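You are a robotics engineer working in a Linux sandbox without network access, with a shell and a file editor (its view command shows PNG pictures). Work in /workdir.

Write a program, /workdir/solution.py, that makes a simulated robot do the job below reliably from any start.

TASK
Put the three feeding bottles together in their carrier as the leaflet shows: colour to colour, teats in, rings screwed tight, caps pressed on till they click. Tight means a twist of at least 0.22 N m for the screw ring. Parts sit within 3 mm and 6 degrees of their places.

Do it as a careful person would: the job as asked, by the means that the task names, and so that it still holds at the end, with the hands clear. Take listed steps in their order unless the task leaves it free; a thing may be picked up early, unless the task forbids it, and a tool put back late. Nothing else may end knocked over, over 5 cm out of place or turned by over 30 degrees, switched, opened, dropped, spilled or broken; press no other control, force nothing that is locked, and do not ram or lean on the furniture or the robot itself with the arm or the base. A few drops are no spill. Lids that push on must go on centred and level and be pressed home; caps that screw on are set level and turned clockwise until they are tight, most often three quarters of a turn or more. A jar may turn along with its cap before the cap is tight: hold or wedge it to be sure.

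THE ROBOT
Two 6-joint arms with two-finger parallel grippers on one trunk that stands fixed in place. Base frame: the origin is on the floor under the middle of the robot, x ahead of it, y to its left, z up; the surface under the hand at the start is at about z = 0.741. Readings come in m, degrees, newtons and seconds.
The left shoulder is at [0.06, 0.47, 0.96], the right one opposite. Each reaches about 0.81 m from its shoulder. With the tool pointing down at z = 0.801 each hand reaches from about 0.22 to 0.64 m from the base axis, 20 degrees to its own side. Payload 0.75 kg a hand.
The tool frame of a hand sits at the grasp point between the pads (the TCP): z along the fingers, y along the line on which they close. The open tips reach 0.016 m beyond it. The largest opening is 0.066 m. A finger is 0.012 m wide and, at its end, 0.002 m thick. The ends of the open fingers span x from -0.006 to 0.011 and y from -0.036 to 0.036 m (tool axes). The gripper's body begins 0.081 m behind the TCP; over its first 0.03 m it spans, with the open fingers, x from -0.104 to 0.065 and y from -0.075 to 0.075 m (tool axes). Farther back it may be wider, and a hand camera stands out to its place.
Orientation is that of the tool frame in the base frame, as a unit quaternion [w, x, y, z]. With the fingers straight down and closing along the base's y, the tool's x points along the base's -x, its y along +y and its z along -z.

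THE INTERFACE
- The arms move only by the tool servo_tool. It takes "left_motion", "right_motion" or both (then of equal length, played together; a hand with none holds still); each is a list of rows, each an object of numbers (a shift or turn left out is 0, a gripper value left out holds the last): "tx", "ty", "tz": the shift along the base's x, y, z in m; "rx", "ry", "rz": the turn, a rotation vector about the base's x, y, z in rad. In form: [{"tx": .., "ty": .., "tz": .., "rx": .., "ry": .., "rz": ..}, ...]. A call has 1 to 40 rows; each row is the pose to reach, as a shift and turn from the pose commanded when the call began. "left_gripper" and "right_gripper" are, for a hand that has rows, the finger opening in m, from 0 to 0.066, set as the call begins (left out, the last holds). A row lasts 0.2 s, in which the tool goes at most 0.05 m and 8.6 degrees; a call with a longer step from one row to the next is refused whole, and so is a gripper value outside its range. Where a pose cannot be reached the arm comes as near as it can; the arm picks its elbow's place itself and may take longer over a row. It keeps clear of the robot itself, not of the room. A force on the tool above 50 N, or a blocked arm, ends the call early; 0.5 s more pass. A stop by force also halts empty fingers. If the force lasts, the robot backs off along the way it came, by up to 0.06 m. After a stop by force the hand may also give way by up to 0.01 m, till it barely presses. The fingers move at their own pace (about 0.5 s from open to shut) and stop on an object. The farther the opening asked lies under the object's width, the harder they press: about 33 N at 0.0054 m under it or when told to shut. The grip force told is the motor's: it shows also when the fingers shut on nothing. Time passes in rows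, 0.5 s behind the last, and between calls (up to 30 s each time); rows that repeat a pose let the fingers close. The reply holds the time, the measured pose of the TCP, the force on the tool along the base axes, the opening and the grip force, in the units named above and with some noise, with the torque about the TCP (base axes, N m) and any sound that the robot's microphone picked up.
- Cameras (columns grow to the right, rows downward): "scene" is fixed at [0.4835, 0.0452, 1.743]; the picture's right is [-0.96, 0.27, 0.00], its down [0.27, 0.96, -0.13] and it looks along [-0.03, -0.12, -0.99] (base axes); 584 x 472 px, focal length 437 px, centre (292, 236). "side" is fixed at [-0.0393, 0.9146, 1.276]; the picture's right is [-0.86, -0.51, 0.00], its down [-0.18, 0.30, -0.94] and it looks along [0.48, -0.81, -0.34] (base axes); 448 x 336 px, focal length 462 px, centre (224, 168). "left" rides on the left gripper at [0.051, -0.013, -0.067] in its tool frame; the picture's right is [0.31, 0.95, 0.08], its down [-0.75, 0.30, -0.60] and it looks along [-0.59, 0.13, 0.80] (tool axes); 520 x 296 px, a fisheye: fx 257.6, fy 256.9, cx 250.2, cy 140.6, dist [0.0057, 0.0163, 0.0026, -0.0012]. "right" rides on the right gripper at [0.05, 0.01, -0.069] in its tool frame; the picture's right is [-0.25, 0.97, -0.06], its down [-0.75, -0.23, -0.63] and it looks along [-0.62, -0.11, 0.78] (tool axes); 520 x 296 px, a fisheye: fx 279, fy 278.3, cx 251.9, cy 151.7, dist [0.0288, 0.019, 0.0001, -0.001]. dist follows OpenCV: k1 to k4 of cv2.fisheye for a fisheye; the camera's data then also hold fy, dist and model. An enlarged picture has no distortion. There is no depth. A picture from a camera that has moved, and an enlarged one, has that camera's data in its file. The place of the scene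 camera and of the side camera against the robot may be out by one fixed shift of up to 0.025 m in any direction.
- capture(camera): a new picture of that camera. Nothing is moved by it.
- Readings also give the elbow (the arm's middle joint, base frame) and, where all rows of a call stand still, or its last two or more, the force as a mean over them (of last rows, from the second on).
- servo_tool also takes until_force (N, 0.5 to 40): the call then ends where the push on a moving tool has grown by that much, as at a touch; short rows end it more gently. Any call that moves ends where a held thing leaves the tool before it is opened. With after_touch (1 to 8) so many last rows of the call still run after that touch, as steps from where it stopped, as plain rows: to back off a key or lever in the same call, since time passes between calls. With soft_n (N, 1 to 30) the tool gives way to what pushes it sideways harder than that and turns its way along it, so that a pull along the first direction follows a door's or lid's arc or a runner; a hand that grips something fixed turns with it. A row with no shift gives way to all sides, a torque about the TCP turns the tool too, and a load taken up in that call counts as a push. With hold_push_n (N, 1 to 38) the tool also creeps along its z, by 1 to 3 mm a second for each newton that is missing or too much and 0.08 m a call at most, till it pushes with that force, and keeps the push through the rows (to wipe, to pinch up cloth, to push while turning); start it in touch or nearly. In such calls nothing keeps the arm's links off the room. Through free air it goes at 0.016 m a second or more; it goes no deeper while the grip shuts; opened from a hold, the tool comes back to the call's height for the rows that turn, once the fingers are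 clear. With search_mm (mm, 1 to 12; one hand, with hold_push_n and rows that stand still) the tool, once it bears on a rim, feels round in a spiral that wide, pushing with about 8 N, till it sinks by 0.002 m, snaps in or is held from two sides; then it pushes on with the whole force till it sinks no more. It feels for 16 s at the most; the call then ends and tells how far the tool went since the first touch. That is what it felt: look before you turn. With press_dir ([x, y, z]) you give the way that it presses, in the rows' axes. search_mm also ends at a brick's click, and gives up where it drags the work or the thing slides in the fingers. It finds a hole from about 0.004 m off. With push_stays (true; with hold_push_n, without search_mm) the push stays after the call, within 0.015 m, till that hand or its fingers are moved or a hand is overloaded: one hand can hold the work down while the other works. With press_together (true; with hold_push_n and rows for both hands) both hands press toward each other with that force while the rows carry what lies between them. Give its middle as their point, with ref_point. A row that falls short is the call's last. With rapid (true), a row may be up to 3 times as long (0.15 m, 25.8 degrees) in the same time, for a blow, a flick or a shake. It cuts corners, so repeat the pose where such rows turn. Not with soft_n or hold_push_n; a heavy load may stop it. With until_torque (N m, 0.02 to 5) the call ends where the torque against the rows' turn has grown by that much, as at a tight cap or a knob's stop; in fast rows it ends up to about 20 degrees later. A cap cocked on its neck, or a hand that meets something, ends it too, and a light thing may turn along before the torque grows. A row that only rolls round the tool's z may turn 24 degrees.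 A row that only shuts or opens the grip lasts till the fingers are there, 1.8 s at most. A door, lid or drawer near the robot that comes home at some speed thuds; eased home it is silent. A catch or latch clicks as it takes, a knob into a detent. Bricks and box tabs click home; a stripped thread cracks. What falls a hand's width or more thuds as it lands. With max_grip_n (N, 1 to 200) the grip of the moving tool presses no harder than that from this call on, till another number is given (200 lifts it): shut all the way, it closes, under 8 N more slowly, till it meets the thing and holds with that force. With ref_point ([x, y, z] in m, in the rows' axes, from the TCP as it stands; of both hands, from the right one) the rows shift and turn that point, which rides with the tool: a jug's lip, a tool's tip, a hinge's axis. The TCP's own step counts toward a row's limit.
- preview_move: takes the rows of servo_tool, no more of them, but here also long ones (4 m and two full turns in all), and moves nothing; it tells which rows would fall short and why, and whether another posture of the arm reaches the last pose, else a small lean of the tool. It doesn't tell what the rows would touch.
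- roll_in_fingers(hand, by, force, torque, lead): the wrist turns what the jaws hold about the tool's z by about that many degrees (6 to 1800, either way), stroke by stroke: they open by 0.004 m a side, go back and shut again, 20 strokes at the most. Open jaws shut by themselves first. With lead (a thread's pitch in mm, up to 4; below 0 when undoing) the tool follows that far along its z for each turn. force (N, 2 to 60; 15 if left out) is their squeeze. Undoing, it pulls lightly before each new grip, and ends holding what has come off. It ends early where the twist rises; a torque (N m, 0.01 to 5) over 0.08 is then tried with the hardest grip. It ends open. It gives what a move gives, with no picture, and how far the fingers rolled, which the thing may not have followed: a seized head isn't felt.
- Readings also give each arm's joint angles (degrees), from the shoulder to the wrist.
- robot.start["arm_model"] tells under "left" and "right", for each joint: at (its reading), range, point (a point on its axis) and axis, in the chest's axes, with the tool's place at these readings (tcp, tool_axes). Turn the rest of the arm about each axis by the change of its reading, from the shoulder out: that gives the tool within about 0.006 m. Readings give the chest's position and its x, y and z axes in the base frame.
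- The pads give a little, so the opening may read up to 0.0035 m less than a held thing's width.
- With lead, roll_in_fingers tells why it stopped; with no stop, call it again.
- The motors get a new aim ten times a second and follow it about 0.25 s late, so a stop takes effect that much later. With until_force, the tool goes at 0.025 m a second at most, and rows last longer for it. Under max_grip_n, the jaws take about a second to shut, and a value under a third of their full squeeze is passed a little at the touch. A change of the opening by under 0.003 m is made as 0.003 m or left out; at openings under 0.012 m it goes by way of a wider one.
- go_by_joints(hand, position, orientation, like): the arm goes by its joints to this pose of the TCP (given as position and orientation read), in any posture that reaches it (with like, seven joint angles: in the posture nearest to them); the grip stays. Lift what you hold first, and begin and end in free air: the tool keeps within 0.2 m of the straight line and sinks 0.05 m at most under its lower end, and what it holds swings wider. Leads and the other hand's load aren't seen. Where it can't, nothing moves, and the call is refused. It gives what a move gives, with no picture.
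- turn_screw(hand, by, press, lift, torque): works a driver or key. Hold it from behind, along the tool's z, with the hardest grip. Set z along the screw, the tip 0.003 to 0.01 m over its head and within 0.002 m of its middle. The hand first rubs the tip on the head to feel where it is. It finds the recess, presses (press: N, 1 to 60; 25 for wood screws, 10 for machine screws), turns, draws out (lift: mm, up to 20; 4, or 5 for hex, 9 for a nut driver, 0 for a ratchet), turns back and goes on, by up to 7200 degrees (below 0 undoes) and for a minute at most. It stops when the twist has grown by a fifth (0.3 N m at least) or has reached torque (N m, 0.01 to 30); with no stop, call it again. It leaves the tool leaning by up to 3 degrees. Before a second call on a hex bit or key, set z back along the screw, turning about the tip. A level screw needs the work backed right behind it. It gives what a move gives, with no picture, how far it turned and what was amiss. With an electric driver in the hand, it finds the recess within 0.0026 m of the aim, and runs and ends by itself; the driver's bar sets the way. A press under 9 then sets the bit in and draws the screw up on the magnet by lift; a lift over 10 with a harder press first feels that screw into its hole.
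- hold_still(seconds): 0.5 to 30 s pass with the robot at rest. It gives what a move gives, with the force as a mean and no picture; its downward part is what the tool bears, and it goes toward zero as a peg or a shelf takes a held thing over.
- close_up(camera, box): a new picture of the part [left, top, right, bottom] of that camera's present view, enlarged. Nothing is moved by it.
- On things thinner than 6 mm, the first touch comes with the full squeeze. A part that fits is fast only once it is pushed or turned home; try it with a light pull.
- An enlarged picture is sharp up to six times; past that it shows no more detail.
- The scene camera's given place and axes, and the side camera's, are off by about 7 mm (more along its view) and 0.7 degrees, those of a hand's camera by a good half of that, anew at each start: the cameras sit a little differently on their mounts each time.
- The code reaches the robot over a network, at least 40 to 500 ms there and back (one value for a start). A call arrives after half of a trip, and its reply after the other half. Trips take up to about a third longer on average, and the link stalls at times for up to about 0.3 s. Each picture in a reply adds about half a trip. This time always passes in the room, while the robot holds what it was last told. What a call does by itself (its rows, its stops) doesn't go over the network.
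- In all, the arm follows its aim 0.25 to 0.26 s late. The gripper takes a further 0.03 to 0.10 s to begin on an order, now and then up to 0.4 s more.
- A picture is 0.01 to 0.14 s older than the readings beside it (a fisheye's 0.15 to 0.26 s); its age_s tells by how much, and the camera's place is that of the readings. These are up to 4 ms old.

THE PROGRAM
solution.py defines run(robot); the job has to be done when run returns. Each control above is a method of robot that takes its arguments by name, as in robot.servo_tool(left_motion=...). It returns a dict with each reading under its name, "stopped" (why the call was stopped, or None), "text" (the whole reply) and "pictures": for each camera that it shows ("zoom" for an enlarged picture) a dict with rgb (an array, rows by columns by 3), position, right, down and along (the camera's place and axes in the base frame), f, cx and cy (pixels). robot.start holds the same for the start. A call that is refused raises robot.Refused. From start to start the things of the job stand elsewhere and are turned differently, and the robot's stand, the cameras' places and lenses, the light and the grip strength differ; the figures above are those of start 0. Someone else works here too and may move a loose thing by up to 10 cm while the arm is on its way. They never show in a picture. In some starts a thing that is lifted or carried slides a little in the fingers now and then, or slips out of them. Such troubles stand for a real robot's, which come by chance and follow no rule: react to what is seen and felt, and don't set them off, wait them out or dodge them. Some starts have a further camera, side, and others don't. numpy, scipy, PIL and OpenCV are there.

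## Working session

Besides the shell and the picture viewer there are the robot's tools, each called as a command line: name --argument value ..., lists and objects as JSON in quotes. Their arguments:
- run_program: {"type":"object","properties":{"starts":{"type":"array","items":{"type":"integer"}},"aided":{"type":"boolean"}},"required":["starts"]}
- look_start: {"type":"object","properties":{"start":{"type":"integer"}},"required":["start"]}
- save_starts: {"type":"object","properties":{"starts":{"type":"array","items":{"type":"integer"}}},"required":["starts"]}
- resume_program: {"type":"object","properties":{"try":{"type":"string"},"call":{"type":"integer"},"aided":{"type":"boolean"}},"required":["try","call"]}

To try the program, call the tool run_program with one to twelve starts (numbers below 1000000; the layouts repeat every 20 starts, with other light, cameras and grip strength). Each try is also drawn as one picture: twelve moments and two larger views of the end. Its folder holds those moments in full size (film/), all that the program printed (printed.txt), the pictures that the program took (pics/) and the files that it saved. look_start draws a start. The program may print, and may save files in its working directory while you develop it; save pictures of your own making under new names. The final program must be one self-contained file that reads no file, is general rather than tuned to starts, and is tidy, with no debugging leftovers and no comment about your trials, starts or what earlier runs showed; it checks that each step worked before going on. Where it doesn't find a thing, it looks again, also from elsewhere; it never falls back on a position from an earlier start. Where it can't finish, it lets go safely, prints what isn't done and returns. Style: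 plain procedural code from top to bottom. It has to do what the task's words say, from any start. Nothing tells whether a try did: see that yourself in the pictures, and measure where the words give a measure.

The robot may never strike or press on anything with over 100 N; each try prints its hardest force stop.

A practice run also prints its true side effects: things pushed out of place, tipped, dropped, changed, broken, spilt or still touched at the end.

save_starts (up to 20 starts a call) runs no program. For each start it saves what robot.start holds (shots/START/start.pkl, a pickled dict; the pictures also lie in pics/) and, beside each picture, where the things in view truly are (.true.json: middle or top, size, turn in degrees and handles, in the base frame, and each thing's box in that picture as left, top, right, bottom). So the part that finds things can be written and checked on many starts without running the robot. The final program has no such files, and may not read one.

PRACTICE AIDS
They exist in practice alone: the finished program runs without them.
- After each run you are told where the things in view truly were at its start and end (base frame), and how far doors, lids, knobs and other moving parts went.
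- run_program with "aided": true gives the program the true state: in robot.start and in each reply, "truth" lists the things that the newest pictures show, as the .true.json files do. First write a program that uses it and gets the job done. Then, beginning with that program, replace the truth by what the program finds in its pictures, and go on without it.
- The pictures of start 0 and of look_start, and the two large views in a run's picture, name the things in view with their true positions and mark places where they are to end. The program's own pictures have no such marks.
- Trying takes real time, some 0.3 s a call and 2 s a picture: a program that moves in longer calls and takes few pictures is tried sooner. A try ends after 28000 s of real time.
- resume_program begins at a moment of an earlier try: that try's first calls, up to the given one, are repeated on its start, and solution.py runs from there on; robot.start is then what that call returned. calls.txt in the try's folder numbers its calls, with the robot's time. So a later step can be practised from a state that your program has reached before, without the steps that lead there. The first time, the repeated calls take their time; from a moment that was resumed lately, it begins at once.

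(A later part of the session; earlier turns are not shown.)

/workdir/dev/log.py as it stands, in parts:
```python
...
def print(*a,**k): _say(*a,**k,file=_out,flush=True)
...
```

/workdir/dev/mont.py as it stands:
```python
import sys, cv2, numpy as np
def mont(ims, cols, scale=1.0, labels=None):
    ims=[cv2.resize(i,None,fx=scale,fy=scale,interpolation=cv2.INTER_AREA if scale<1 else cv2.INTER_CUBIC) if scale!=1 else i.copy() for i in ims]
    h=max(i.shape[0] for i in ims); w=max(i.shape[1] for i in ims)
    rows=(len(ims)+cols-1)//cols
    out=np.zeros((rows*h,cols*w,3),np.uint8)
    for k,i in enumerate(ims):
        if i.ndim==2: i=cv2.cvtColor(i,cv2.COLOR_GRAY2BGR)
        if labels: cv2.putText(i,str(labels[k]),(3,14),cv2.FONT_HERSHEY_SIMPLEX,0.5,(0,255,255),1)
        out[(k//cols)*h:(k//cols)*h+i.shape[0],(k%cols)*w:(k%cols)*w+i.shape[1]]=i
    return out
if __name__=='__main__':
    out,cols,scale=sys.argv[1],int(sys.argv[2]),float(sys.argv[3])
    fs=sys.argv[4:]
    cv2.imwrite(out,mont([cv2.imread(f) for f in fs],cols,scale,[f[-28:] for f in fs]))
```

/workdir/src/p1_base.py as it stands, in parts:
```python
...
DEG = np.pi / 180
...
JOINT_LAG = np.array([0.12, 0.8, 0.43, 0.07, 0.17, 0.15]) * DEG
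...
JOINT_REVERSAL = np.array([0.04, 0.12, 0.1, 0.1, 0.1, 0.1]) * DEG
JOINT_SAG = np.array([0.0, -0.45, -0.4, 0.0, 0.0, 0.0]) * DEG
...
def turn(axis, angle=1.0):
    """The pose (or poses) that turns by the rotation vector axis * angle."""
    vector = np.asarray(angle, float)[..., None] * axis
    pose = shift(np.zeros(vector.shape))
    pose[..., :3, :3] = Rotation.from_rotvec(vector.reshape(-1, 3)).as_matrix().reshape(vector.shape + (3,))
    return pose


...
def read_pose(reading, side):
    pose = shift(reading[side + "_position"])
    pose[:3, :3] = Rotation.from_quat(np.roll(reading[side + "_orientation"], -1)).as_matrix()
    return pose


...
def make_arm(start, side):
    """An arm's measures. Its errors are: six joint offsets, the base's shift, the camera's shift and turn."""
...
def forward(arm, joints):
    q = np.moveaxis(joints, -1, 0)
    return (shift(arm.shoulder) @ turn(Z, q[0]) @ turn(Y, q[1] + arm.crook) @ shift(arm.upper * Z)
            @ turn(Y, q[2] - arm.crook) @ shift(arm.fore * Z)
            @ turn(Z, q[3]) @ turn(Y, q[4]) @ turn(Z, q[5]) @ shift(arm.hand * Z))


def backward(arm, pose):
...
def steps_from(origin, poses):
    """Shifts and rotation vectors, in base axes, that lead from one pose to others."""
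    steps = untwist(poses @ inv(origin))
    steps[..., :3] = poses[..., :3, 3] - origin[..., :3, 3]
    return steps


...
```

run_program --starts '[100,101,102,103,104,105,106,107,108,109,110,16]' --aided true

```text
start 100: the program ran to its end; ended at 105 s after 41 calls; force stops 0; side effects: none; picture: runs/017_start100/film.png
truly, at the start (base frame, m): bottle carrier middle [0.491, -0.104, 0.758], turned 100.0 degrees; feeding bottle middle [0.442, 0.231, 0.791], turned -113.0 degrees; bottle teat middle [0.444, 0.133, 0.765], turned -44.0 degrees; feeding bottle middle [0.611, 0.226, 0.791], turned 16.0 degrees; bottle teat middle [0.539, 0.132, 0.765], turned -121.0 degrees; feeding bottle middle [0.531, 0.218, 0.791], turned -9.0 degrees; bottle teat middle [0.61, 0.152, 0.765], turned 26.0 degrees; screw ring middle [0.416, -0.263, 0.755], turned 132.0 degrees; teat cap middle [0.459, -0.381, 0.763], turned 7.0 degrees; screw ring middle [0.577, -0.342, 0.755], turned -103.0 degrees; teat cap middle [0.565, -0.402, 0.763], turned 146.0 degrees; screw ring middle [0.485, -0.295, 0.755], turned 117.0 degrees; teat cap middle [0.391, -0.347, 0.763], turned 66.0 degrees; ring drying tray middle [0.488, -0.348, 0.747], turned -107.0 degrees; bottle drying tray middle [0.524, 0.169, 0.747], turned -87.0 degrees; leaflet middle [0.794, -0.117, 0.874], turned -92.0 degrees
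truly, at the end (base frame, m): bottle carrier middle [0.491, -0.104, 0.758], turned 100.0 degrees; feeding bottle middle [0.442, 0.231, 0.791], turned -113.0 degrees; bottle teat middle [0.444, 0.133, 0.765], turned -44.0 degrees; feeding bottle middle [0.611, 0.226, 0.791], turned 16.0 degrees; bottle teat middle [0.539, 0.132, 0.765], turned -121.0 degrees; feeding bottle middle [0.531, 0.218, 0.791], turned -9.0 degrees; bottle teat middle [0.61, 0.152, 0.765], turned 26.0 degrees; screw ring middle [0.416, -0.263, 0.755], turned 132.0 degrees; teat cap middle [0.459, -0.381, 0.763], turned 7.0 degrees; screw ring middle [0.577, -0.342, 0.755], turned -103.0 degrees; teat cap middle [0.565, -0.402, 0.763], turned 146.0 degrees; screw ring middle [0.485, -0.295, 0.755], turned 117.0 degrees; teat cap middle [0.391, -0.347, 0.763], turned 66.0 degrees; ring drying tray middle [0.488, -0.348, 0.747], turned -107.0 degrees
cpu 1 s

start 101: the program ran to its end; ended at 85 s after 41 calls; force stops 0; side effects: none; picture: runs/017_start101/film.png
truly, at the start (base frame, m): bottle carrier middle [0.569, -0.157, 0.766], turned -97.0 degrees; feeding bottle middle [0.625, 0.15, 0.8], turned 70.0 degrees; bottle teat middle [0.478, 0.07, 0.773], turned 131.0 degrees; feeding bottle middle [0.551, 0.192, 0.8], turned -163.0 degrees; bottle teat middle [0.529, 0.069, 0.773], turned 18.0 degrees; feeding bottle middle [0.463, 0.193, 0.8], turned -171.0 degrees; bottle teat middle [0.608, 0.068, 0.773], turned -70.0 degrees; screw ring middle [0.474, -0.374, 0.762], turned -138.0 degrees; teat cap middle [0.429, -0.445, 0.771], turned -156.0 degrees; screw ring middle [0.404, -0.344, 0.762], turned 164.0 degrees; teat cap middle [0.5, -0.492,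 0.771], turned -81.0 degrees; screw ring middle [0.538, -0.403, 0.762], turned 31.0 degrees; teat cap middle [0.377, -0.413, 0.771], turned 74.0 degrees; ring drying tray middle [0.464, -0.423, 0.754], turned -115.0 degrees; bottle drying tray middle [0.547, 0.121, 0.754], turned -95.0 degrees; leaflet middle [0.77, -0.225, 0.881], turned -97.0 degrees
truly, at the end (base frame, m): bottle carrier middle [0.569, -0.157, 0.766], turned -97.0 degrees; feeding bottle middle [0.625, 0.15, 0.8], turned 70.0 degrees; bottle teat middle [0.478, 0.07, 0.773], turned 131.0 degrees; feeding bottle middle [0.551, 0.192, 0.8], turned -163.0 degrees; bottle teat middle [0.529, 0.069, 0.773], turned 18.0 degrees; feeding bottle middle [0.463, 0.193, 0.8], turned -171.0 degrees; bottle teat middle [0.608, 0.068, 0.773], turned -70.0 degrees; screw ring middle [0.474, -0.374, 0.762], turned -138.0 degrees; teat cap middle [0.429, -0.445, 0.771], turned -156.0 degrees; screw ring middle [0.404, -0.344, 0.762], turned 164.0 degrees; teat cap middle [0.5, -0.492, 0.771], turned -81.0 degrees; screw ring middle [0.538, -0.403, 0.762], turned 31.0 degrees; teat cap middle [0.377, -0.413, 0.771], turned 74.0 degrees; ring drying tray middle [0.464, -0.423, 0.754], turned -115.0 degrees
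cpu 1 s

start 102: the program ran to its end; ended at 88 s after 41 calls; force stops 0; side effects: none; picture: runs/017_start102/film.png
truly, at the start (base frame, m): bottle carrier middle [0.548, 0.106, 0.763], turned 143.0 degrees; feeding bottle middle [0.469, 0.41, 0.799], turned 146.0 degrees; bottle teat middle [0.439, 0.276, 0.77], turned 119.0 degrees; feeding bottle middle [0.397, 0.352, 0.799], turned -26.0 degrees; bottle teat middle [0.486, 0.312, 0.77], turned -145.0 degrees; feeding bottle middle [0.558, 0.399, 0.799], turned -131.0 degrees; bottle teat middle [0.585, 0.315, 0.77], turned 44.0 degrees; screw ring middle [0.548, -0.138, 0.759], turned 27.0 degrees; teat cap middle [0.645, -0.172, 0.768], turned -104.0 degrees; screw ring middle [0.462, -0.146, 0.759], turned -104.0 degrees; teat cap middle [0.564, -0.23, 0.768], turned -147.0 degrees; screw ring middle [0.62, -0.075, 0.759], turned 2.0 degrees; teat cap middle [0.499, -0.212, 0.768], turned -175.0 degrees; bottle drying tray middle [0.487, 0.349, 0.75], turned -75.0 degrees
truly, at the end (base frame, m): bottle carrier middle [0.548, 0.106, 0.763], turned 143.0 degrees; feeding bottle middle [0.469, 0.41, 0.799], turned 146.0 degrees; bottle teat middle [0.439, 0.276, 0.77], turned 119.0 degrees; feeding bottle middle [0.397, 0.352, 0.799], turned -26.0 degrees; bottle teat middle [0.486, 0.312, 0.77], turned -145.0 degrees; feeding bottle middle [0.558, 0.399, 0.799], turned -131.0 degrees; bottle teat middle [0.585, 0.315, 0.77], turned 44.0 degrees; screw ring middle [0.548, -0.138, 0.759], turned 27.0 degrees; teat cap middle [0.645, -0.172, 0.768], turned -104.0 degrees; screw ring middle [0.462, -0.146, 0.759], turned -104.0 degrees; teat cap middle [0.564, -0.23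, 0.768], turned -147.0 degrees; screw ring middle [0.62, -0.075, 0.759], turned 2.0 degrees; teat cap middle [0.499, -0.212, 0.768], turned -175.0 degrees; bottle drying tray middle [0.487, 0.349, 0.75], turned -75.0 degrees
cpu 1 s

start 103: the program ran to its end; ended at 86 s after 41 calls; force stops 0; side effects: none; picture: runs/017_start103/film.png
truly, at the start (base frame, m): bottle carrier middle [0.55, 0.026, 0.753], turned 40.0 degrees; feeding bottle middle [0.433, 0.304, 0.788], turned -177.0 degrees; bottle teat middle [0.458, 0.211, 0.76], turned 135.0 degrees; feeding bottle middle [0.569, 0.357, 0.788], turned 140.0 degrees; bottle teat middle [0.509, 0.229, 0.76], turned -129.0 degrees; feeding bottle middle [0.499, 0.334, 0.788], turned -106.0 degrees; bottle teat middle [0.582, 0.244, 0.76], turned 12.0 degrees; screw ring middle [0.6, -0.12, 0.749], turned -9.0 degrees; teat cap middle [0.629, -0.207, 0.758], turned 177.0 degrees; screw ring middle [0.539, -0.153, 0.749], turned -100.0 degrees; teat cap middle [0.486, -0.265, 0.758], turned 164.0 degrees; screw ring middle [0.444, -0.194, 0.749], turned 137.0 degrees; teat cap middle [0.579, -0.259, 0.758], turned -80.0 degrees; bottle drying tray middle [0.509, 0.288, 0.741], turned -78.0 degrees; ring drying tray middle [0.551, -0.209, 0.741], turned -67.0 degrees
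truly, at the end (base frame, m): bottle carrier middle [0.55, 0.026, 0.753], turned 40.0 degrees; feeding bottle middle [0.433, 0.304, 0.788], turned -177.0 degrees; bottle teat middle [0.458, 0.211, 0.76], turned 135.0 degrees; feeding bottle middle [0.569, 0.357, 0.788], turned 140.0 degrees; bottle teat middle [0.509, 0.229, 0.76], turned -129.0 degrees; feeding bottle middle [0.499, 0.334, 0.788], turned -106.0 degrees; bottle teat middle [0.582, 0.244, 0.76], turned 12.0 degrees; screw ring middle [0.6, -0.12, 0.749], turned -9.0 degrees; teat cap middle [0.629, -0.207, 0.758], turned 177.0 degrees; screw ring middle [0.539, -0.153, 0.749], turned -100.0 degrees; teat cap middle [0.486, -0.265, 0.758], turned 164.0 degrees; screw ring middle [0.444, -0.194, 0.749], turned 137.0 degrees; teat cap middle [0.579, -0.259, 0.758], turned -80.0 degrees; bottle drying tray middle [0.509, 0.288, 0.741], turned -78.0 degrees
cpu 1 s

start 104: the program ran to its end; ended at 87 s after 41 calls; force stops 0; side effects: none; picture: runs/017_start104/film.png
truly, at the start (base frame, m): bottle carrier middle [0.589, 0.043, 0.755], turned 118.0 degrees; feeding bottle middle [0.625, 0.336, 0.792], turned 123.0 degrees; bottle teat middle [0.533, 0.279, 0.762], turned 140.0 degrees; feeding bottle middle [0.555, 0.369, 0.792], turned 75.0 degrees; bottle teat middle [0.597, 0.258, 0.762], turned -15.0 degrees; feeding bottle middle [0.704, 0.355, 0.792], turned 113.0 degrees; bottle teat middle [0.681, 0.263, 0.762], turned 163.0 degrees; screw ring middle [0.52, -0.166, 0.751], turned -32.0 degrees; teat cap middle [0.427, -0.295, 0.76], turned -17.0 degrees; screw ring middle [0.428, -0.2, 0.751], turned 6.0 degrees; teat cap middle [0.607, -0.279, 0.76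], turned -135.0 degrees; screw ring middle [0.594, -0.182, 0.751], turned -116.0 degrees; teat cap middle [0.493, -0.286, 0.76], turned -31.0 degrees; ring drying tray middle [0.51, -0.228, 0.742], turned -89.0 degrees
truly, at the end (base frame, m): bottle carrier middle [0.589, 0.043, 0.755], turned 118.0 degrees; feeding bottle middle [0.625, 0.336, 0.792], turned 123.0 degrees; bottle teat middle [0.533, 0.279, 0.762], turned 140.0 degrees; feeding bottle middle [0.555, 0.369, 0.792], turned 75.0 degrees; bottle teat middle [0.597, 0.258, 0.762], turned -15.0 degrees; feeding bottle middle [0.704, 0.355, 0.792], turned 113.0 degrees; bottle teat middle [0.681, 0.263, 0.762], turned 163.0 degrees; screw ring middle [0.52, -0.166, 0.751], turned -32.0 degrees; teat cap middle [0.427, -0.295, 0.76], turned -17.0 degrees; screw ring middle [0.428, -0.2, 0.751], turned 6.0 degrees; teat cap middle [0.607, -0.279, 0.76], turned -135.0 degrees; screw ring middle [0.594, -0.182, 0.751], turned -116.0 degrees; teat cap middle [0.493, -0.286, 0.76], turned -31.0 degrees
cpu 1 s

start 105: the program ran to its end; ended at 89 s after 41 calls; force stops 0; side effects: none; picture: runs/017_start105/film.png
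truly, at the start (base frame, m): bottle carrier middle [0.582, -0.054, 0.749], turned -59.0 degrees; feeding bottle middle [0.557, 0.258, 0.783], turned 116.0 degrees; bottle teat middle [0.489, 0.169, 0.756], turned 3.0 degrees; feeding bottle middle [0.493, 0.231, 0.783], turned 166.0 degrees; bottle teat middle [0.555, 0.145, 0.756], turned 30.0 degrees; feeding bottle middle [0.636, 0.236, 0.783], turned 7.0 degrees; bottle teat middle [0.636, 0.162, 0.756], turned 103.0 degrees; screw ring middle [0.586, -0.319, 0.745], turned -129.0 degrees; teat cap middle [0.488, -0.36, 0.754], turned -105.0 degrees; screw ring middle [0.419, -0.297, 0.745], turned -119.0 degrees; teat cap middle [0.566, -0.381, 0.754], turned 71.0 degrees; screw ring middle [0.487, -0.298, 0.745], turned 25.0 degrees; teat cap middle [0.411, -0.36, 0.754], turned 32.0 degrees; ring drying tray middle [0.488, -0.338, 0.737], turned -103.0 degrees; hand towel middle [0.665, 0.807, 1.139], its own corners [[0.645, 0.64, 0.997], [0.698, 0.962, 0.997], [0.682, 0.974, 0.999], [0.637, 0.655, 0.998]], 9% lying open
truly, at the end (base frame, m): bottle carrier middle [0.582, -0.054, 0.749], turned -59.0 degrees; feeding bottle middle [0.557, 0.258, 0.783], turned 116.0 degrees; bottle teat middle [0.489, 0.169, 0.756], turned 3.0 degrees; feeding bottle middle [0.493, 0.231, 0.783], turned 166.0 degrees; bottle teat middle [0.555, 0.145, 0.756], turned 30.0 degrees; feeding bottle middle [0.636, 0.236, 0.783], turned 7.0 degrees; bottle teat middle [0.636, 0.162, 0.756], turned 103.0 degrees; screw ring middle [0.586, -0.319, 0.745], turned -129.0 degrees; teat cap middle [0.488, -0.36, 0.754], turned -105.0 degrees; screw ring middle [0.419, -0.297, 0.745], turned -119.0 degrees; teat cap middle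 [0.566, -0.381, 0.754], turned 71.0 degrees; screw ring middle [0.487, -0.298, 0.745], turned 25.0 degrees; teat cap middle [0.411, -0.36, 0.754], turned 32.0 degrees; ring drying tray middle [0.488, -0.338, 0.737], turned -103.0 degrees
cpu 1 s

start 106: the program ran to its end; ended at 100 s after 41 calls; force stops 0; side effects: none; picture: runs/017_start106/film.png
truly, at the start (base frame, m): bottle carrier middle [0.573, 0.005, 0.753], turned -5.0 degrees; feeding bottle middle [0.569, 0.24, 0.786], turned -136.0 degrees; bottle teat middle [0.489, 0.161, 0.76], turned -39.0 degrees; feeding bottle middle [0.487, 0.241, 0.786], turned 140.0 degrees; bottle teat middle [0.551, 0.165, 0.76], turned -4.0 degrees; feeding bottle middle [0.651, 0.254, 0.786], turned -103.0 degrees; bottle teat middle [0.65, 0.157, 0.76], turned 153.0 degrees; screw ring middle [0.621, -0.251, 0.75], turned 146.0 degrees; teat cap middle [0.651, -0.324, 0.758], turned 101.0 degrees; screw ring middle [0.55, -0.254, 0.75], turned 5.0 degrees; teat cap middle [0.468, -0.385, 0.758], turned 15.0 degrees; screw ring middle [0.453, -0.279, 0.75], turned 115.0 degrees; teat cap middle [0.536, -0.339, 0.758], turned -82.0 degrees; bottle drying tray middle [0.562, 0.203, 0.741], turned -95.0 degrees
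truly, at the end (base frame, m): bottle carrier middle [0.573, 0.005, 0.753], turned -5.0 degrees; feeding bottle middle [0.569, 0.24, 0.786], turned -136.0 degrees; bottle teat middle [0.489, 0.161, 0.76], turned -39.0 degrees; feeding bottle middle [0.487, 0.241, 0.786], turned 140.0 degrees; bottle teat middle [0.551, 0.165, 0.76], turned -4.0 degrees; feeding bottle middle [0.651, 0.254, 0.786], turned -103.0 degrees; bottle teat middle [0.65, 0.157, 0.76], turned 153.0 degrees; screw ring middle [0.621, -0.251, 0.75], turned 146.0 degrees; teat cap middle [0.651, -0.324, 0.758], turned 101.0 degrees; screw ring middle [0.55, -0.254, 0.75], turned 5.0 degrees; teat cap middle [0.468, -0.385, 0.758], turned 15.0 degrees; screw ring middle [0.453, -0.279, 0.75], turned 115.0 degrees; teat cap middle [0.536, -0.339, 0.758], turned -82.0 degrees
cpu 1 s

start 107: the program ran to its end; ended at 89 s after 41 calls; force stops 0; side effects: none; picture: runs/017_start107/film.png
truly, at the start (base frame, m): bottle carrier middle [0.515, 0.003, 0.767], turned -68.0 degrees; feeding bottle middle [0.585, 0.352, 0.803], turned 73.0 degrees; bottle teat middle [0.401, 0.26, 0.774], turned -144.0 degrees; feeding bottle middle [0.505, 0.356, 0.803], turned -46.0 degrees; bottle teat middle [0.484, 0.273, 0.774], turned -100.0 degrees; feeding bottle middle [0.416, 0.37, 0.803], turned -40.0 degrees; bottle teat middle [0.561, 0.284, 0.774], turned 88.0 degrees; screw ring middle [0.468, -0.2, 0.763], turned 123.0 degrees; teat cap middle [0.538, -0.285, 0.772], turned -162.0 degrees; screw ring middle [0.623, -0.205, 0.763], turned 112.0 degrees; teat cap middle [0.463, -0.271, 0.772], turned 175.0 degrees; screw ring middle [0.556, -0.212, 0.763], turned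 -133.0 degrees; teat cap middle [0.619, -0.282, 0.772], turned -75.0 degrees; bottle drying tray middle [0.499, 0.319, 0.754], turned -94.0 degrees
truly, at the end (base frame, m): bottle carrier middle [0.515, 0.003, 0.767], turned -68.0 degrees; feeding bottle middle [0.585, 0.352, 0.803], turned 73.0 degrees; bottle teat middle [0.401, 0.26, 0.774], turned -144.0 degrees; feeding bottle middle [0.505, 0.356, 0.803], turned -46.0 degrees; bottle teat middle [0.484, 0.273, 0.774], turned -100.0 degrees; feeding bottle middle [0.416, 0.37, 0.803], turned -40.0 degrees; bottle teat middle [0.561, 0.284, 0.774], turned 88.0 degrees; screw ring middle [0.468, -0.2, 0.763], turned 123.0 degrees; teat cap middle [0.538, -0.285, 0.772], turned -162.0 degrees; screw ring middle [0.623, -0.205, 0.763], turned 112.0 degrees; teat cap middle [0.463, -0.271, 0.772], turned 175.0 degrees; screw ring middle [0.556, -0.212, 0.763], turned -133.0 degrees; teat cap middle [0.619, -0.282, 0.772], turned -75.0 degrees; bottle drying tray middle [0.499, 0.319, 0.754], turned -94.0 degrees
cpu 1 s

start 108: the program ran to its end; ended at 100 s after 41 calls; force stops 0; side effects: none; picture: runs/017_start108/film.png
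truly, at the start (base frame, m): bottle carrier middle [0.577, 0.032, 0.751], turned -177.0 degrees; feeding bottle middle [0.683, 0.282, 0.784], turned -124.0 degrees; bottle teat middle [0.508, 0.222, 0.758], turned 52.0 degrees; feeding bottle middle [0.592, 0.309, 0.784], turned -39.0 degrees; bottle teat middle [0.6, 0.221, 0.758], turned -119.0 degrees; feeding bottle middle [0.535, 0.335, 0.784], turned -39.0 degrees; bottle teat middle [0.645, 0.198, 0.758], turned -115.0 degrees; screw ring middle [0.42, -0.177, 0.748], turned 152.0 degrees; teat cap middle [0.557, -0.322, 0.756], turned -131.0 degrees; screw ring middle [0.573, -0.2, 0.748], turned -43.0 degrees; teat cap middle [0.486, -0.301, 0.756], turned -32.0 degrees; screw ring middle [0.518, -0.179, 0.748], turned 129.0 degrees; teat cap middle [0.429, -0.249, 0.756], turned 130.0 degrees; ring drying tray middle [0.498, -0.236, 0.74], turned -102.0 degrees; bottle drying tray middle [0.594, 0.27, 0.74], turned -100.0 degrees
truly, at the end (base frame, m): bottle carrier middle [0.577, 0.032, 0.751], turned -177.0 degrees; feeding bottle middle [0.683, 0.282, 0.784], turned -124.0 degrees; bottle teat middle [0.508, 0.222, 0.758], turned 52.0 degrees; feeding bottle middle [0.592, 0.309, 0.784], turned -39.0 degrees; bottle teat middle [0.6, 0.221, 0.758], turned -119.0 degrees; feeding bottle middle [0.535, 0.335, 0.784], turned -39.0 degrees; bottle teat middle [0.645, 0.198, 0.758], turned -115.0 degrees; screw ring middle [0.42, -0.177, 0.748], turned 152.0 degrees; teat cap middle [0.557, -0.322, 0.756], turned -131.0 degrees; screw ring middle [0.573, -0.2, 0.748], turned -43.0 degrees; teat cap middle [0.486, -0.301, 0.756], turned -32.0 degrees; screw ring middle [0.518, -0.179, 0.748],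 turned 129.0 degrees; teat cap middle [0.429, -0.249, 0.756], turned 130.0 degrees; ring drying tray middle [0.498, -0.236, 0.74], turned -102.0 degrees
cpu 1 s

start 109: the program ran to its end; ended at 106 s after 41 calls; force stops 0; side effects: none; picture: runs/017_start109/film.png
truly, at the start (base frame, m): bottle carrier middle [0.561, 0.066, 0.761], turned -122.0 degrees; feeding bottle middle [0.522, 0.383, 0.795], turned 50.0 degrees; bottle teat middle [0.441, 0.291, 0.768], turned 110.0 degrees; feeding bottle middle [0.458, 0.351, 0.795], turned -151.0 degrees; bottle teat middle [0.533, 0.285, 0.768], turned -176.0 degrees; feeding bottle middle [0.604, 0.355, 0.795], turned -69.0 degrees; bottle teat middle [0.622, 0.281, 0.768], turned 147.0 degrees; screw ring middle [0.637, -0.084, 0.758], turned 5.0 degrees; teat cap middle [0.491, -0.263, 0.766], turned 98.0 degrees; screw ring middle [0.54, -0.143, 0.758], turned 124.0 degrees; teat cap middle [0.557, -0.22, 0.766], turned -86.0 degrees; screw ring middle [0.464, -0.168, 0.758], turned 75.0 degrees; teat cap middle [0.66, -0.182, 0.766], turned 163.0 degrees; bottle drying tray middle [0.53, 0.324, 0.75], turned -87.0 degrees; ring drying tray middle [0.558, -0.172, 0.75], turned -76.0 degrees
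truly, at the end (base frame, m): bottle carrier middle [0.561, 0.066, 0.761], turned -122.0 degrees; feeding bottle middle [0.522, 0.383, 0.795], turned 50.0 degrees; bottle teat middle [0.441, 0.291, 0.768], turned 110.0 degrees; feeding bottle middle [0.458, 0.351, 0.795], turned -151.0 degrees; bottle teat middle [0.533, 0.285, 0.768], turned -176.0 degrees; feeding bottle middle [0.604, 0.355, 0.795], turned -69.0 degrees; bottle teat middle [0.622, 0.281, 0.768], turned 147.0 degrees; screw ring middle [0.637, -0.084, 0.758], turned 5.0 degrees; teat cap middle [0.491, -0.263, 0.766], turned 98.0 degrees; screw ring middle [0.54, -0.143, 0.758], turned 124.0 degrees; teat cap middle [0.557, -0.22, 0.766], turned -86.0 degrees; screw ring middle [0.464, -0.168, 0.758], turned 75.0 degrees; teat cap middle [0.66, -0.182, 0.766], turned 163.0 degrees
cpu 1 s

start 110: the program ran to its end; ended at 91 s after 41 calls; force stops 0; side effects: none; picture: runs/017_start110/film.png
truly, at the start (base frame, m): bottle carrier middle [0.575, 0.055, 0.75], turned -114.0 degrees; feeding bottle middle [0.479, 0.374, 0.784], turned -44.0 degrees; bottle teat middle [0.465, 0.258, 0.757], turned -127.0 degrees; feeding bottle middle [0.63, 0.353, 0.784], turned 92.0 degrees; bottle teat middle [0.531, 0.276, 0.757], turned -15.0 degrees; feeding bottle middle [0.56, 0.371, 0.784], turned -136.0 degrees; bottle teat middle [0.617, 0.281, 0.757], turned 52.0 degrees; screw ring middle [0.634, -0.166, 0.747], turned 8.0 degrees; teat cap middle [0.543, -0.22, 0.755], turned 98.0 degrees; screw ring middle [0.531, -0.143, 0.747], turned 152.0 degrees; teat cap middle [0.468, -0.224, 0.755], turned -41.0 degrees; screw ring middle [0.463, -0.154, 0.747],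 turned -170.0 degrees; teat cap middle [0.634, -0.242, 0.755], turned 46.0 degrees; ring drying tray middle [0.549, -0.193, 0.738], turned -96.0 degrees; bottle drying tray middle [0.547, 0.324, 0.738], turned -91.0 degrees
truly, at the end (base frame, m): bottle carrier middle [0.575, 0.055, 0.75], turned -114.0 degrees; feeding bottle middle [0.479, 0.374, 0.784], turned -44.0 degrees; bottle teat middle [0.465, 0.258, 0.757], turned -127.0 degrees; feeding bottle middle [0.63, 0.353, 0.784], turned 92.0 degrees; bottle teat middle [0.531, 0.276, 0.757], turned -15.0 degrees; feeding bottle middle [0.56, 0.371, 0.784], turned -136.0 degrees; bottle teat middle [0.617, 0.281, 0.757], turned 52.0 degrees; screw ring middle [0.634, -0.166, 0.747], turned 8.0 degrees; teat cap middle [0.543, -0.22, 0.755], turned 98.0 degrees; screw ring middle [0.531, -0.143, 0.747], turned 152.0 degrees; teat cap middle [0.468, -0.224, 0.755], turned -41.0 degrees; screw ring middle [0.463, -0.154, 0.747], turned -170.0 degrees; teat cap middle [0.634, -0.242, 0.755], turned 46.0 degrees
cpu 1 s

start 16: the program ran to its end; ended at 51 s after 24 calls; force stops 0; side effects: none; picture: runs/017_start16/film.png
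truly, at the start (base frame, m): bottle carrier middle [0.415, -0.419, 0.757], turned 130.0 degrees; feeding bottle middle [0.528, -0.135, 0.792], turned 86.0 degrees; bottle teat middle [0.461, -0.243, 0.764], turned 116.0 degrees; feeding bottle middle [0.573, -0.207, 0.792], turned -61.0 degrees; bottle teat middle [0.526, -0.287, 0.764], turned -35.0 degrees; feeding bottle middle [0.664, -0.258, 0.792], turned -16.0 degrees; bottle teat middle [0.586, -0.314, 0.764], turned -81.0 degrees; screw ring middle [0.287, -0.58, 0.753], turned -118.0 degrees; screw ring middle [0.227, -0.554, 0.753], turned 154.0 degrees; teat cap middle [0.219, -0.681, 0.762], turned -75.0 degrees; screw ring middle [0.316, -0.657, 0.753], turned -168.0 degrees; teat cap middle [0.293, -0.72, 0.762], turned 106.0 degrees; ring drying tray middle [0.253, -0.631, 0.744], turned -135.0 degrees; leaflet middle [0.605, -0.608, 0.871], turned -131.0 degrees
truly, at the end (base frame, m): bottle carrier middle [0.415, -0.419, 0.757], turned 130.0 degrees; feeding bottle middle [0.528, -0.135, 0.792], turned 86.0 degrees; bottle teat middle [0.461, -0.243, 0.764], turned 116.0 degrees; feeding bottle middle [0.573, -0.207, 0.792], turned -61.0 degrees; bottle teat middle [0.526, -0.287, 0.764], turned -35.0 degrees; feeding bottle middle [0.664, -0.258, 0.792], turned -16.0 degrees; bottle teat middle [0.586, -0.314, 0.764], turned -81.0 degrees; screw ring middle [0.287, -0.58, 0.753], turned -118.0 degrees; screw ring middle [0.227, -0.554, 0.753], turned 154.0 degrees; teat cap middle [0.219, -0.682, 0.762], turned -75.0 degrees; screw ring middle [0.316, -0.657, 0.753], turned -168.0 degrees; teat cap middle [0.294, -0.72, 0.762], turned 106.0 degrees; ring drying tray middle [0.253, -0.631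, 0.744], turned -135.0 degrees
cpu 1 s
```

```bash
cd /workdir; head -16 runs/017_start100/out.txt; python3 dev/mont.py v/a.png 4 0.9 $(ls runs/017_start100/pics/0*_{left,right}.png | grep -v 000_)
```

```text
left [0.48  0.133 0.91 ] [-39.  41.  57.   0.  83.   0.] [-1.1  1.6 -7.9  0.6  0.9 -0.2]
left [0.421 0.032 0.91 ] [ -50.   50.   40.    0.   90. -105.] [ 1.  -1.1 -2.3  1.3 -0.1 -0. ]
left [0.365 0.063 0.908] [-59.  51.  41.  16. 107. -44.] [ 0.9 -0.5  1.2 -0.2  1.4  0.4]
left [0.372 0.216 0.91 ] [-39.  -0. 126.  -0.  24.   0.] [ 0.4 -0.4  8.7 -0.8 -0.1  0.2]
left [0.502 0.253 0.914] [-17.  26.  86. -27.  64.  71.] [ 0.1  0.8 -5.2  0.2  0.6 -0.3]
left [0.482 0.094 0.91 ] [-42.  49.  42.  -0.  89. 114.] [-0.6  0.4 -1.8 -0.2  1.1  0.1]
left [0.294 0.095 0.908] [-70.  12. 113.  45.  43. -70.] [ 0.2 -2.2  5.6  1.3  0.1  0.3]
left [0.483 0.134 0.976] [-31.  43.  43. -20.  97. -54.] [ 0.3  1.8 -5.7  0.7 -0.   0.2]
right [ 0.456 -0.265  0.912] [27. 21. 89. -0. 69.  2.] [-0.4  0.9 -7.2 -0.5  1.2  0.1]
right [ 0.493 -0.227  0.912] [  29.   31.   73.   -0.   76. -103.] [ 0.1  0.5 -1.1 -0.1  1.  -0.3]
right [ 0.509 -0.249  0.915] [ 20.  48.  46.  16. 105. -43.] [ 0.3 -0.8 -0.3 -0.5 -0.1  0.2]
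right [ 0.352 -0.307  0.913] [ 31. -12. 139.  -7.  23.  11.] [ 2.  -0.2  7.9 -0.3 -0.7 -0.2]
right [ 0.389 -0.209  0.908] [ 50.  14. 105. -29.  58.  76.] [-1.6 -0.4 -4.9 -0.4  0.8  0.1]
right [ 0.497 -0.17   0.912] [ 34.  39.  60.  -0.  81. 112.] [-1.1  0.2 -3.5 -0.9  0.3 -0. ]
right [ 0.388 -0.319  0.91 ] [ 10.  -2. 132.  49.  38. -73.] [2.5 0.3 7.2 0.1 0.7 0.3]
right [ 0.424 -0.243  0.977] [ 41.  18.  84. -19.  84. -42.] [-1.   0.3 -4.8 -0.2  0.7 -0.3]
```

View /workdir/v/a.png

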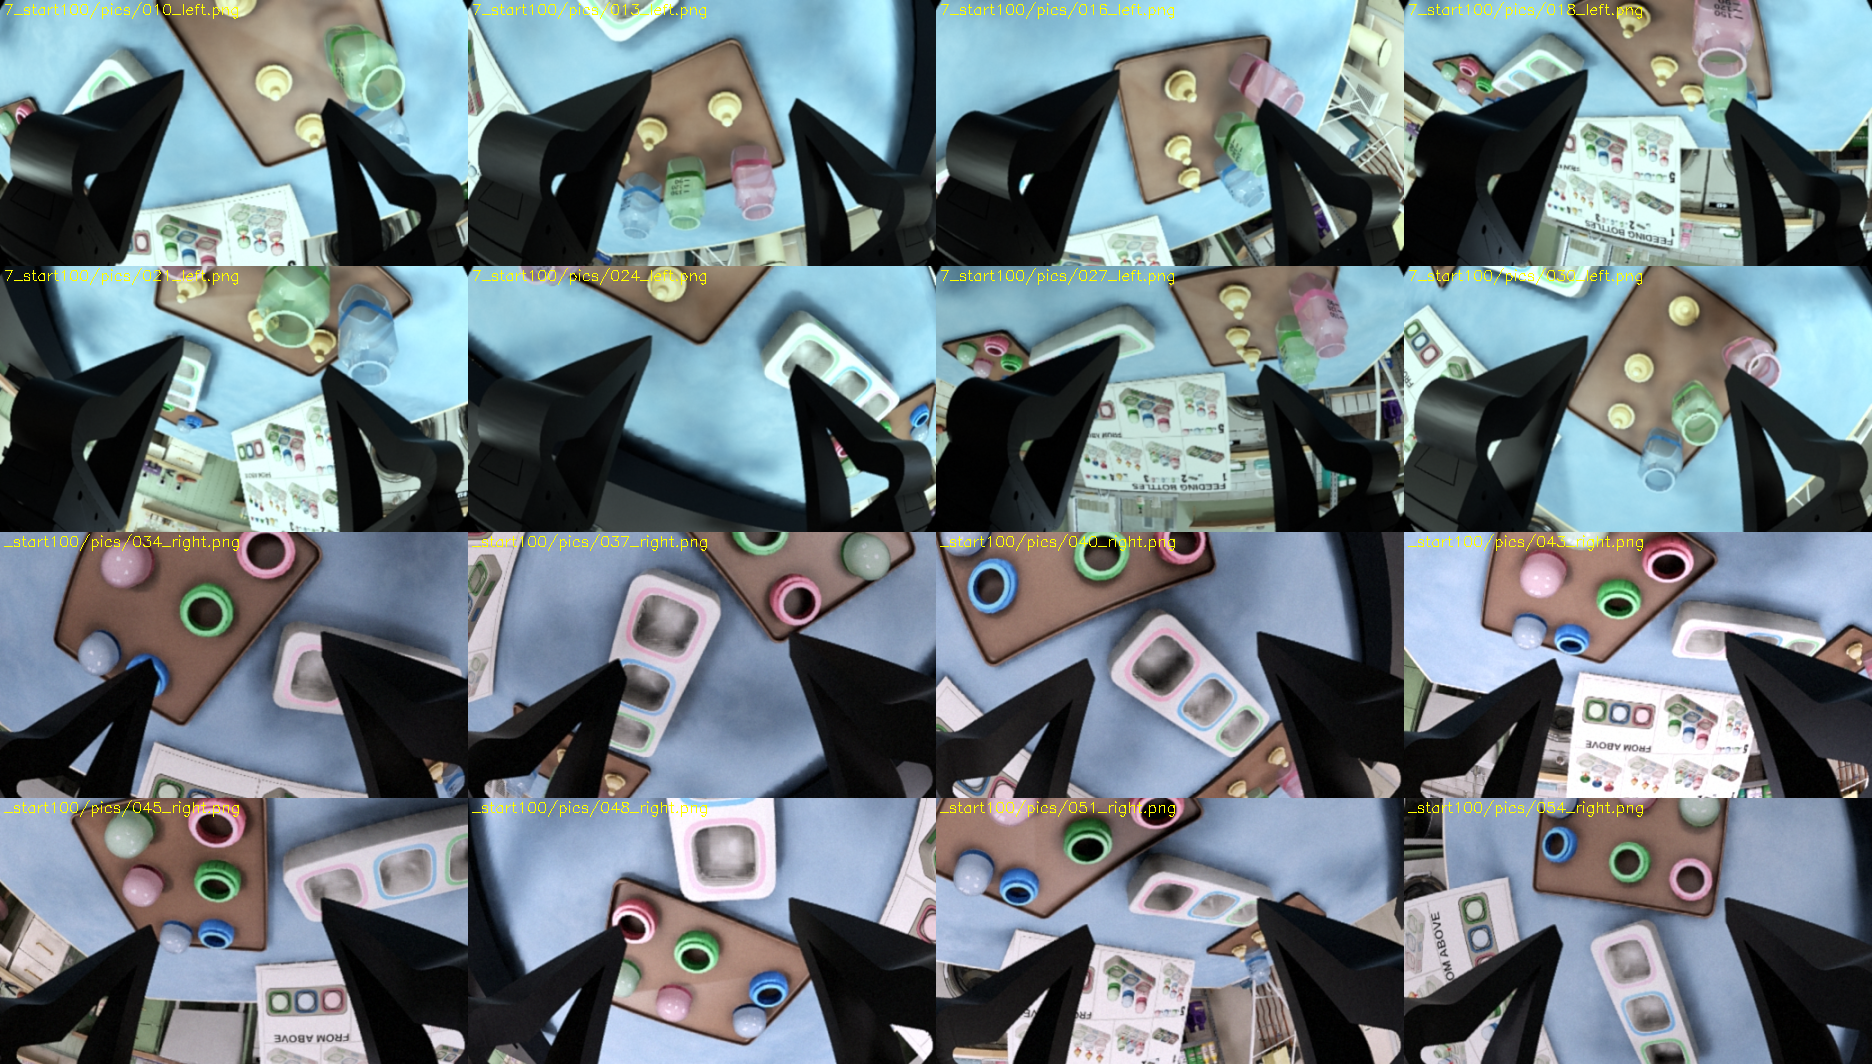

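```bash
cd /workdir && python3 dev/mont.py v/a.png 6 0.55 $(for s in 101 103 104 107 108 16; do ls runs/017_start$s/pics/*zoom.png; done)
cat > dev/t2.py <<'E'
import sys,pickle,glob; sys.path.insert(0,'src')
from p1_base import *
np.set_printoptions(precision=2,suppress=True,linewidth=200)
A=[];B=[]
for f in sorted(glob.glob('runs/017_*/log.pkl')):
    L=pickle.load(open(f,'rb')); st=L[0][2]
    for side in('left','right'):
        arm=make_arm(st,side); prev=st; C=None; lag=np.zeros(6); rows=[]
        C=forward(arm,backward(arm,read_pose(st,side))+JOINT_SAG)
        for n,kw,r in L[1:]:
            if n=='servo_tool' and side+'_motion' in kw:
                q0=backward(arm,C)
                for row in kw[side+'_motion']:
                    v=np.array(list(row.values())); P=turn(v[3:])@C; P[:3,3]=C[:3,3]+v[:3]
                    q1=backward(arm,P); lag=np.clip(lag+(q1-q0)/(JOINT_LAG+JOINT_REVERSAL),-1,1); q0=q1
                C=P; q=backward(arm,read_pose(r,side))
                F=forward(arm,q)
                rows.append(np.r_[(backward(arm,C)-q)/DEG,lag,np.sin(q[1]+arm.crook),np.sin(q[1]+q[2]),F[:3,2]@turn(Z,q[0])[:3,0],F[:3,2]@turn(Z,q[0])[:3,1]])
        d=np.diff(rows,axis=0); A.append(d)
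    d=np.vstack(A[-2:]); 
    print(f[5:17],[np.linalg.lstsq(np.c_[d[:,6+j],d[:,12:14]],d[:,j],rcond=None)[0] for j in (1,2)])
d=np.vstack(A)
for j in range(6):
    M=np.c_[d[:,6+j],d[:,12:]]; c=np.linalg.lstsq(M,d[:,j],rcond=None)[0]; print(j,c,d[:,j].std().round(2),(d[:,j]-M@c).std().round(2))
print(L[0][2]['truth'][1])
E
python3 dev/t2.py
```

```text
017_start100 [array([ 0.71, -0.86, -0.47]), array([ 0.31, -1.03,  1.17])]
017_start101 [array([ 0.76, -1.28, -0.21]), array([ 0.3 , -0.62,  2.9 ])]
017_start102 [array([ 0.6 , -0.76,  0.77]), array([ 0.14, -0.63, -1.88])]
017_start103 [array([ 0.96, -1.48, -1.31]), array([ 0.14, -0.75, -0.4 ])]
017_start104 [array([ 0.68, -0.99,  1.21]), array([ 0.14, -0.14, -2.25])]
017_start105 [array([ 0.74, -0.96, -1.18]), array([ 0.32, -0.25,  0.2 ])]
017_start106 [array([ 0.96, -1.28, -1.57]), array([ 0.45, -0.5 ,  2.26])]
017_start107 [array([ 0.75, -1.28,  0.33]), array([ 0.24, -0.42,  0.48])]
017_start108 [array([ 0.87, -1.45, -1.57]), array([ 0.2 , -0.55,  2.21])]
017_start109 [array([ 0.8 , -1.36, -0.17]), array([0.4 , 0.04, 1.67])]
017_start110 [array([ 0.81, -1.19,  0.09]), array([ 0.27, -0.52,  0.98])]
017_start16/ [array([ 0.58, -0.67, -0.75]), array([ 0.42,  0.18, -0.18])]
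0 [ 0.15  0.02 -0.84 -0.13  0.01] 0.3 0.2
1 [ 0.79 -1.15 -0.06  0.1   0.15] 0.85 0.36
2 [ 0.27 -0.36  3.1   0.81  0.23] 0.92 0.62
3 [ 0.16 -0.07  1.27  0.22  0.44] 0.57 0.42
4 [ 0.12  0.14 -2.95 -1.08 -0.15] 0.66 0.54
5 [ 0.19 -0.03 -1.14 -0.23 -0.27] 0.59 0.5
{'name': 'feeding bottle', 'centre': [0.528, -0.135, 0.792], 'size': [0.054, 0.054, 0.101], 'yaw': 86.0, 'tilt': 0, 'foot_top_z': [0.742, 0.843]}
```

View /workdir/v/a.png

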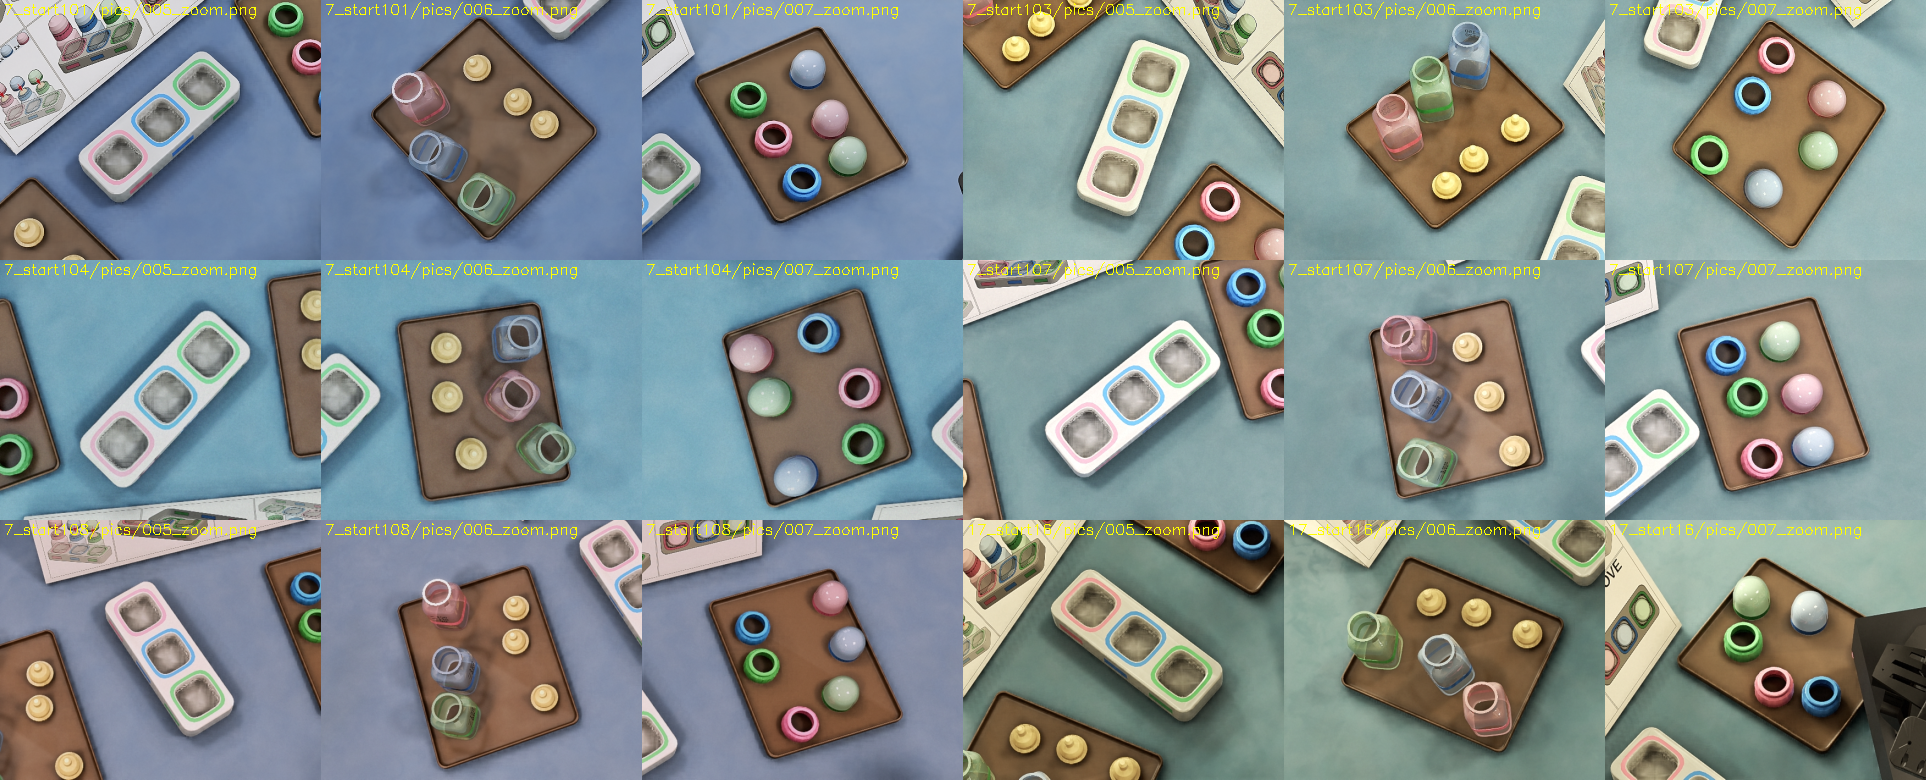

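```bash
cd /workdir && cat > dev/t2.py <<'E'
import sys,pickle,glob; sys.path.insert(0,'src')
from p1_base import *
from scipy.optimize import least_squares
np.set_printoptions(precision=2,suppress=True,linewidth=200)
Q0=[];Q1=[];L0=[];L1=[];S=[]
for f in sorted(glob.glob('runs/017_*/log.pkl')):
    L=pickle.load(open(f,'rb')); st=L[0][2]
    for side in('left','right'):
        arm=make_arm(st,side); lag=np.zeros(6); q=backward(arm,read_pose(st,side)); k=0
        for n,kw,r in L[1:]:
            if n=='servo_tool' and side+'_motion' in kw:
                C=forward(arm,q+JOINT_SAG+lag*JOINT_LAG); q0=backward(arm,C); l0=lag; 
                for row in kw[side+'_motion']:
                    v=np.array(list(row.values())); P=turn(v[3:])@C; P[:3,3]=C[:3,3]+v[:3]
                    q1=backward(arm,P); lag=np.clip(lag+(q1-q0)/(JOINT_LAG+JOINT_REVERSAL),-1,1); q0=q1
                qn=backward(arm,read_pose(r,side))
                if k: Q0.append(q);Q1.append(qn);L0.append(l0);L1.append(lag);S.append(v)
                q=qn; k+=1
Q0,Q1,L0,L1,S=map(np.array,(Q0,Q1,L0,L1,S))
def cmd(q,l,p):
    r=arm.upper*np.sin(q[:,1]+arm.crook)+arm.fore*np.sin(q[:,1]+q[:,2])
    s=np.zeros_like(q); s[:,1]=p[0]*r+p[2]; s[:,2]=p[1]*r+p[3]
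    return forward(arm,q+s*DEG+l*p[4:]*DEG)
def res(p): return (steps_from(cmd(Q0,L0,p),cmd(Q1,L1,p))-S)*np.repeat([1000,57.3*2],3)
p0=np.r_[0,0,-.45,-.4,JOINT_LAG/DEG]; print(res(p0).std(0))
for free in([0,1,2,3,4,5,6,7,8,9],[0,1,4,5,6,7,8,9],[0,4,5,6,7,8,9],[0,1]):
    def full(x):
        p=p0.copy(); p[:4]=0; p[free]=x; return p
    r=least_squares(lambda x:res(full(x)).ravel(),p0[free],loss='soft_l1'); print(full(r.x),res(full(r.x)).std(0))
E
python3 dev/t2.py
```

```text
[0.91 0.91 5.56 1.7  1.55 0.52]
[-2.43 -0.42 -0.02 -0.12  0.15  0.77  0.35  0.18  0.18  0.2 ] [0.85 0.87 1.75 0.59 0.6  0.43]
[-2.38 -0.72  0.    0.    0.15  0.77  0.33  0.18  0.18  0.21] [0.86 0.91 1.74 0.58 0.6  0.42]
[-2.87  0.    0.    0.    0.17  0.82  0.36  0.19  0.17  0.22] [0.92 0.93 1.84 0.65 0.68 0.42]
[-2.31 -0.65  0.    0.    0.12  0.8   0.43  0.07  0.17  0.15] [0.99 1.14 1.81 0.66 0.66 0.44]
```

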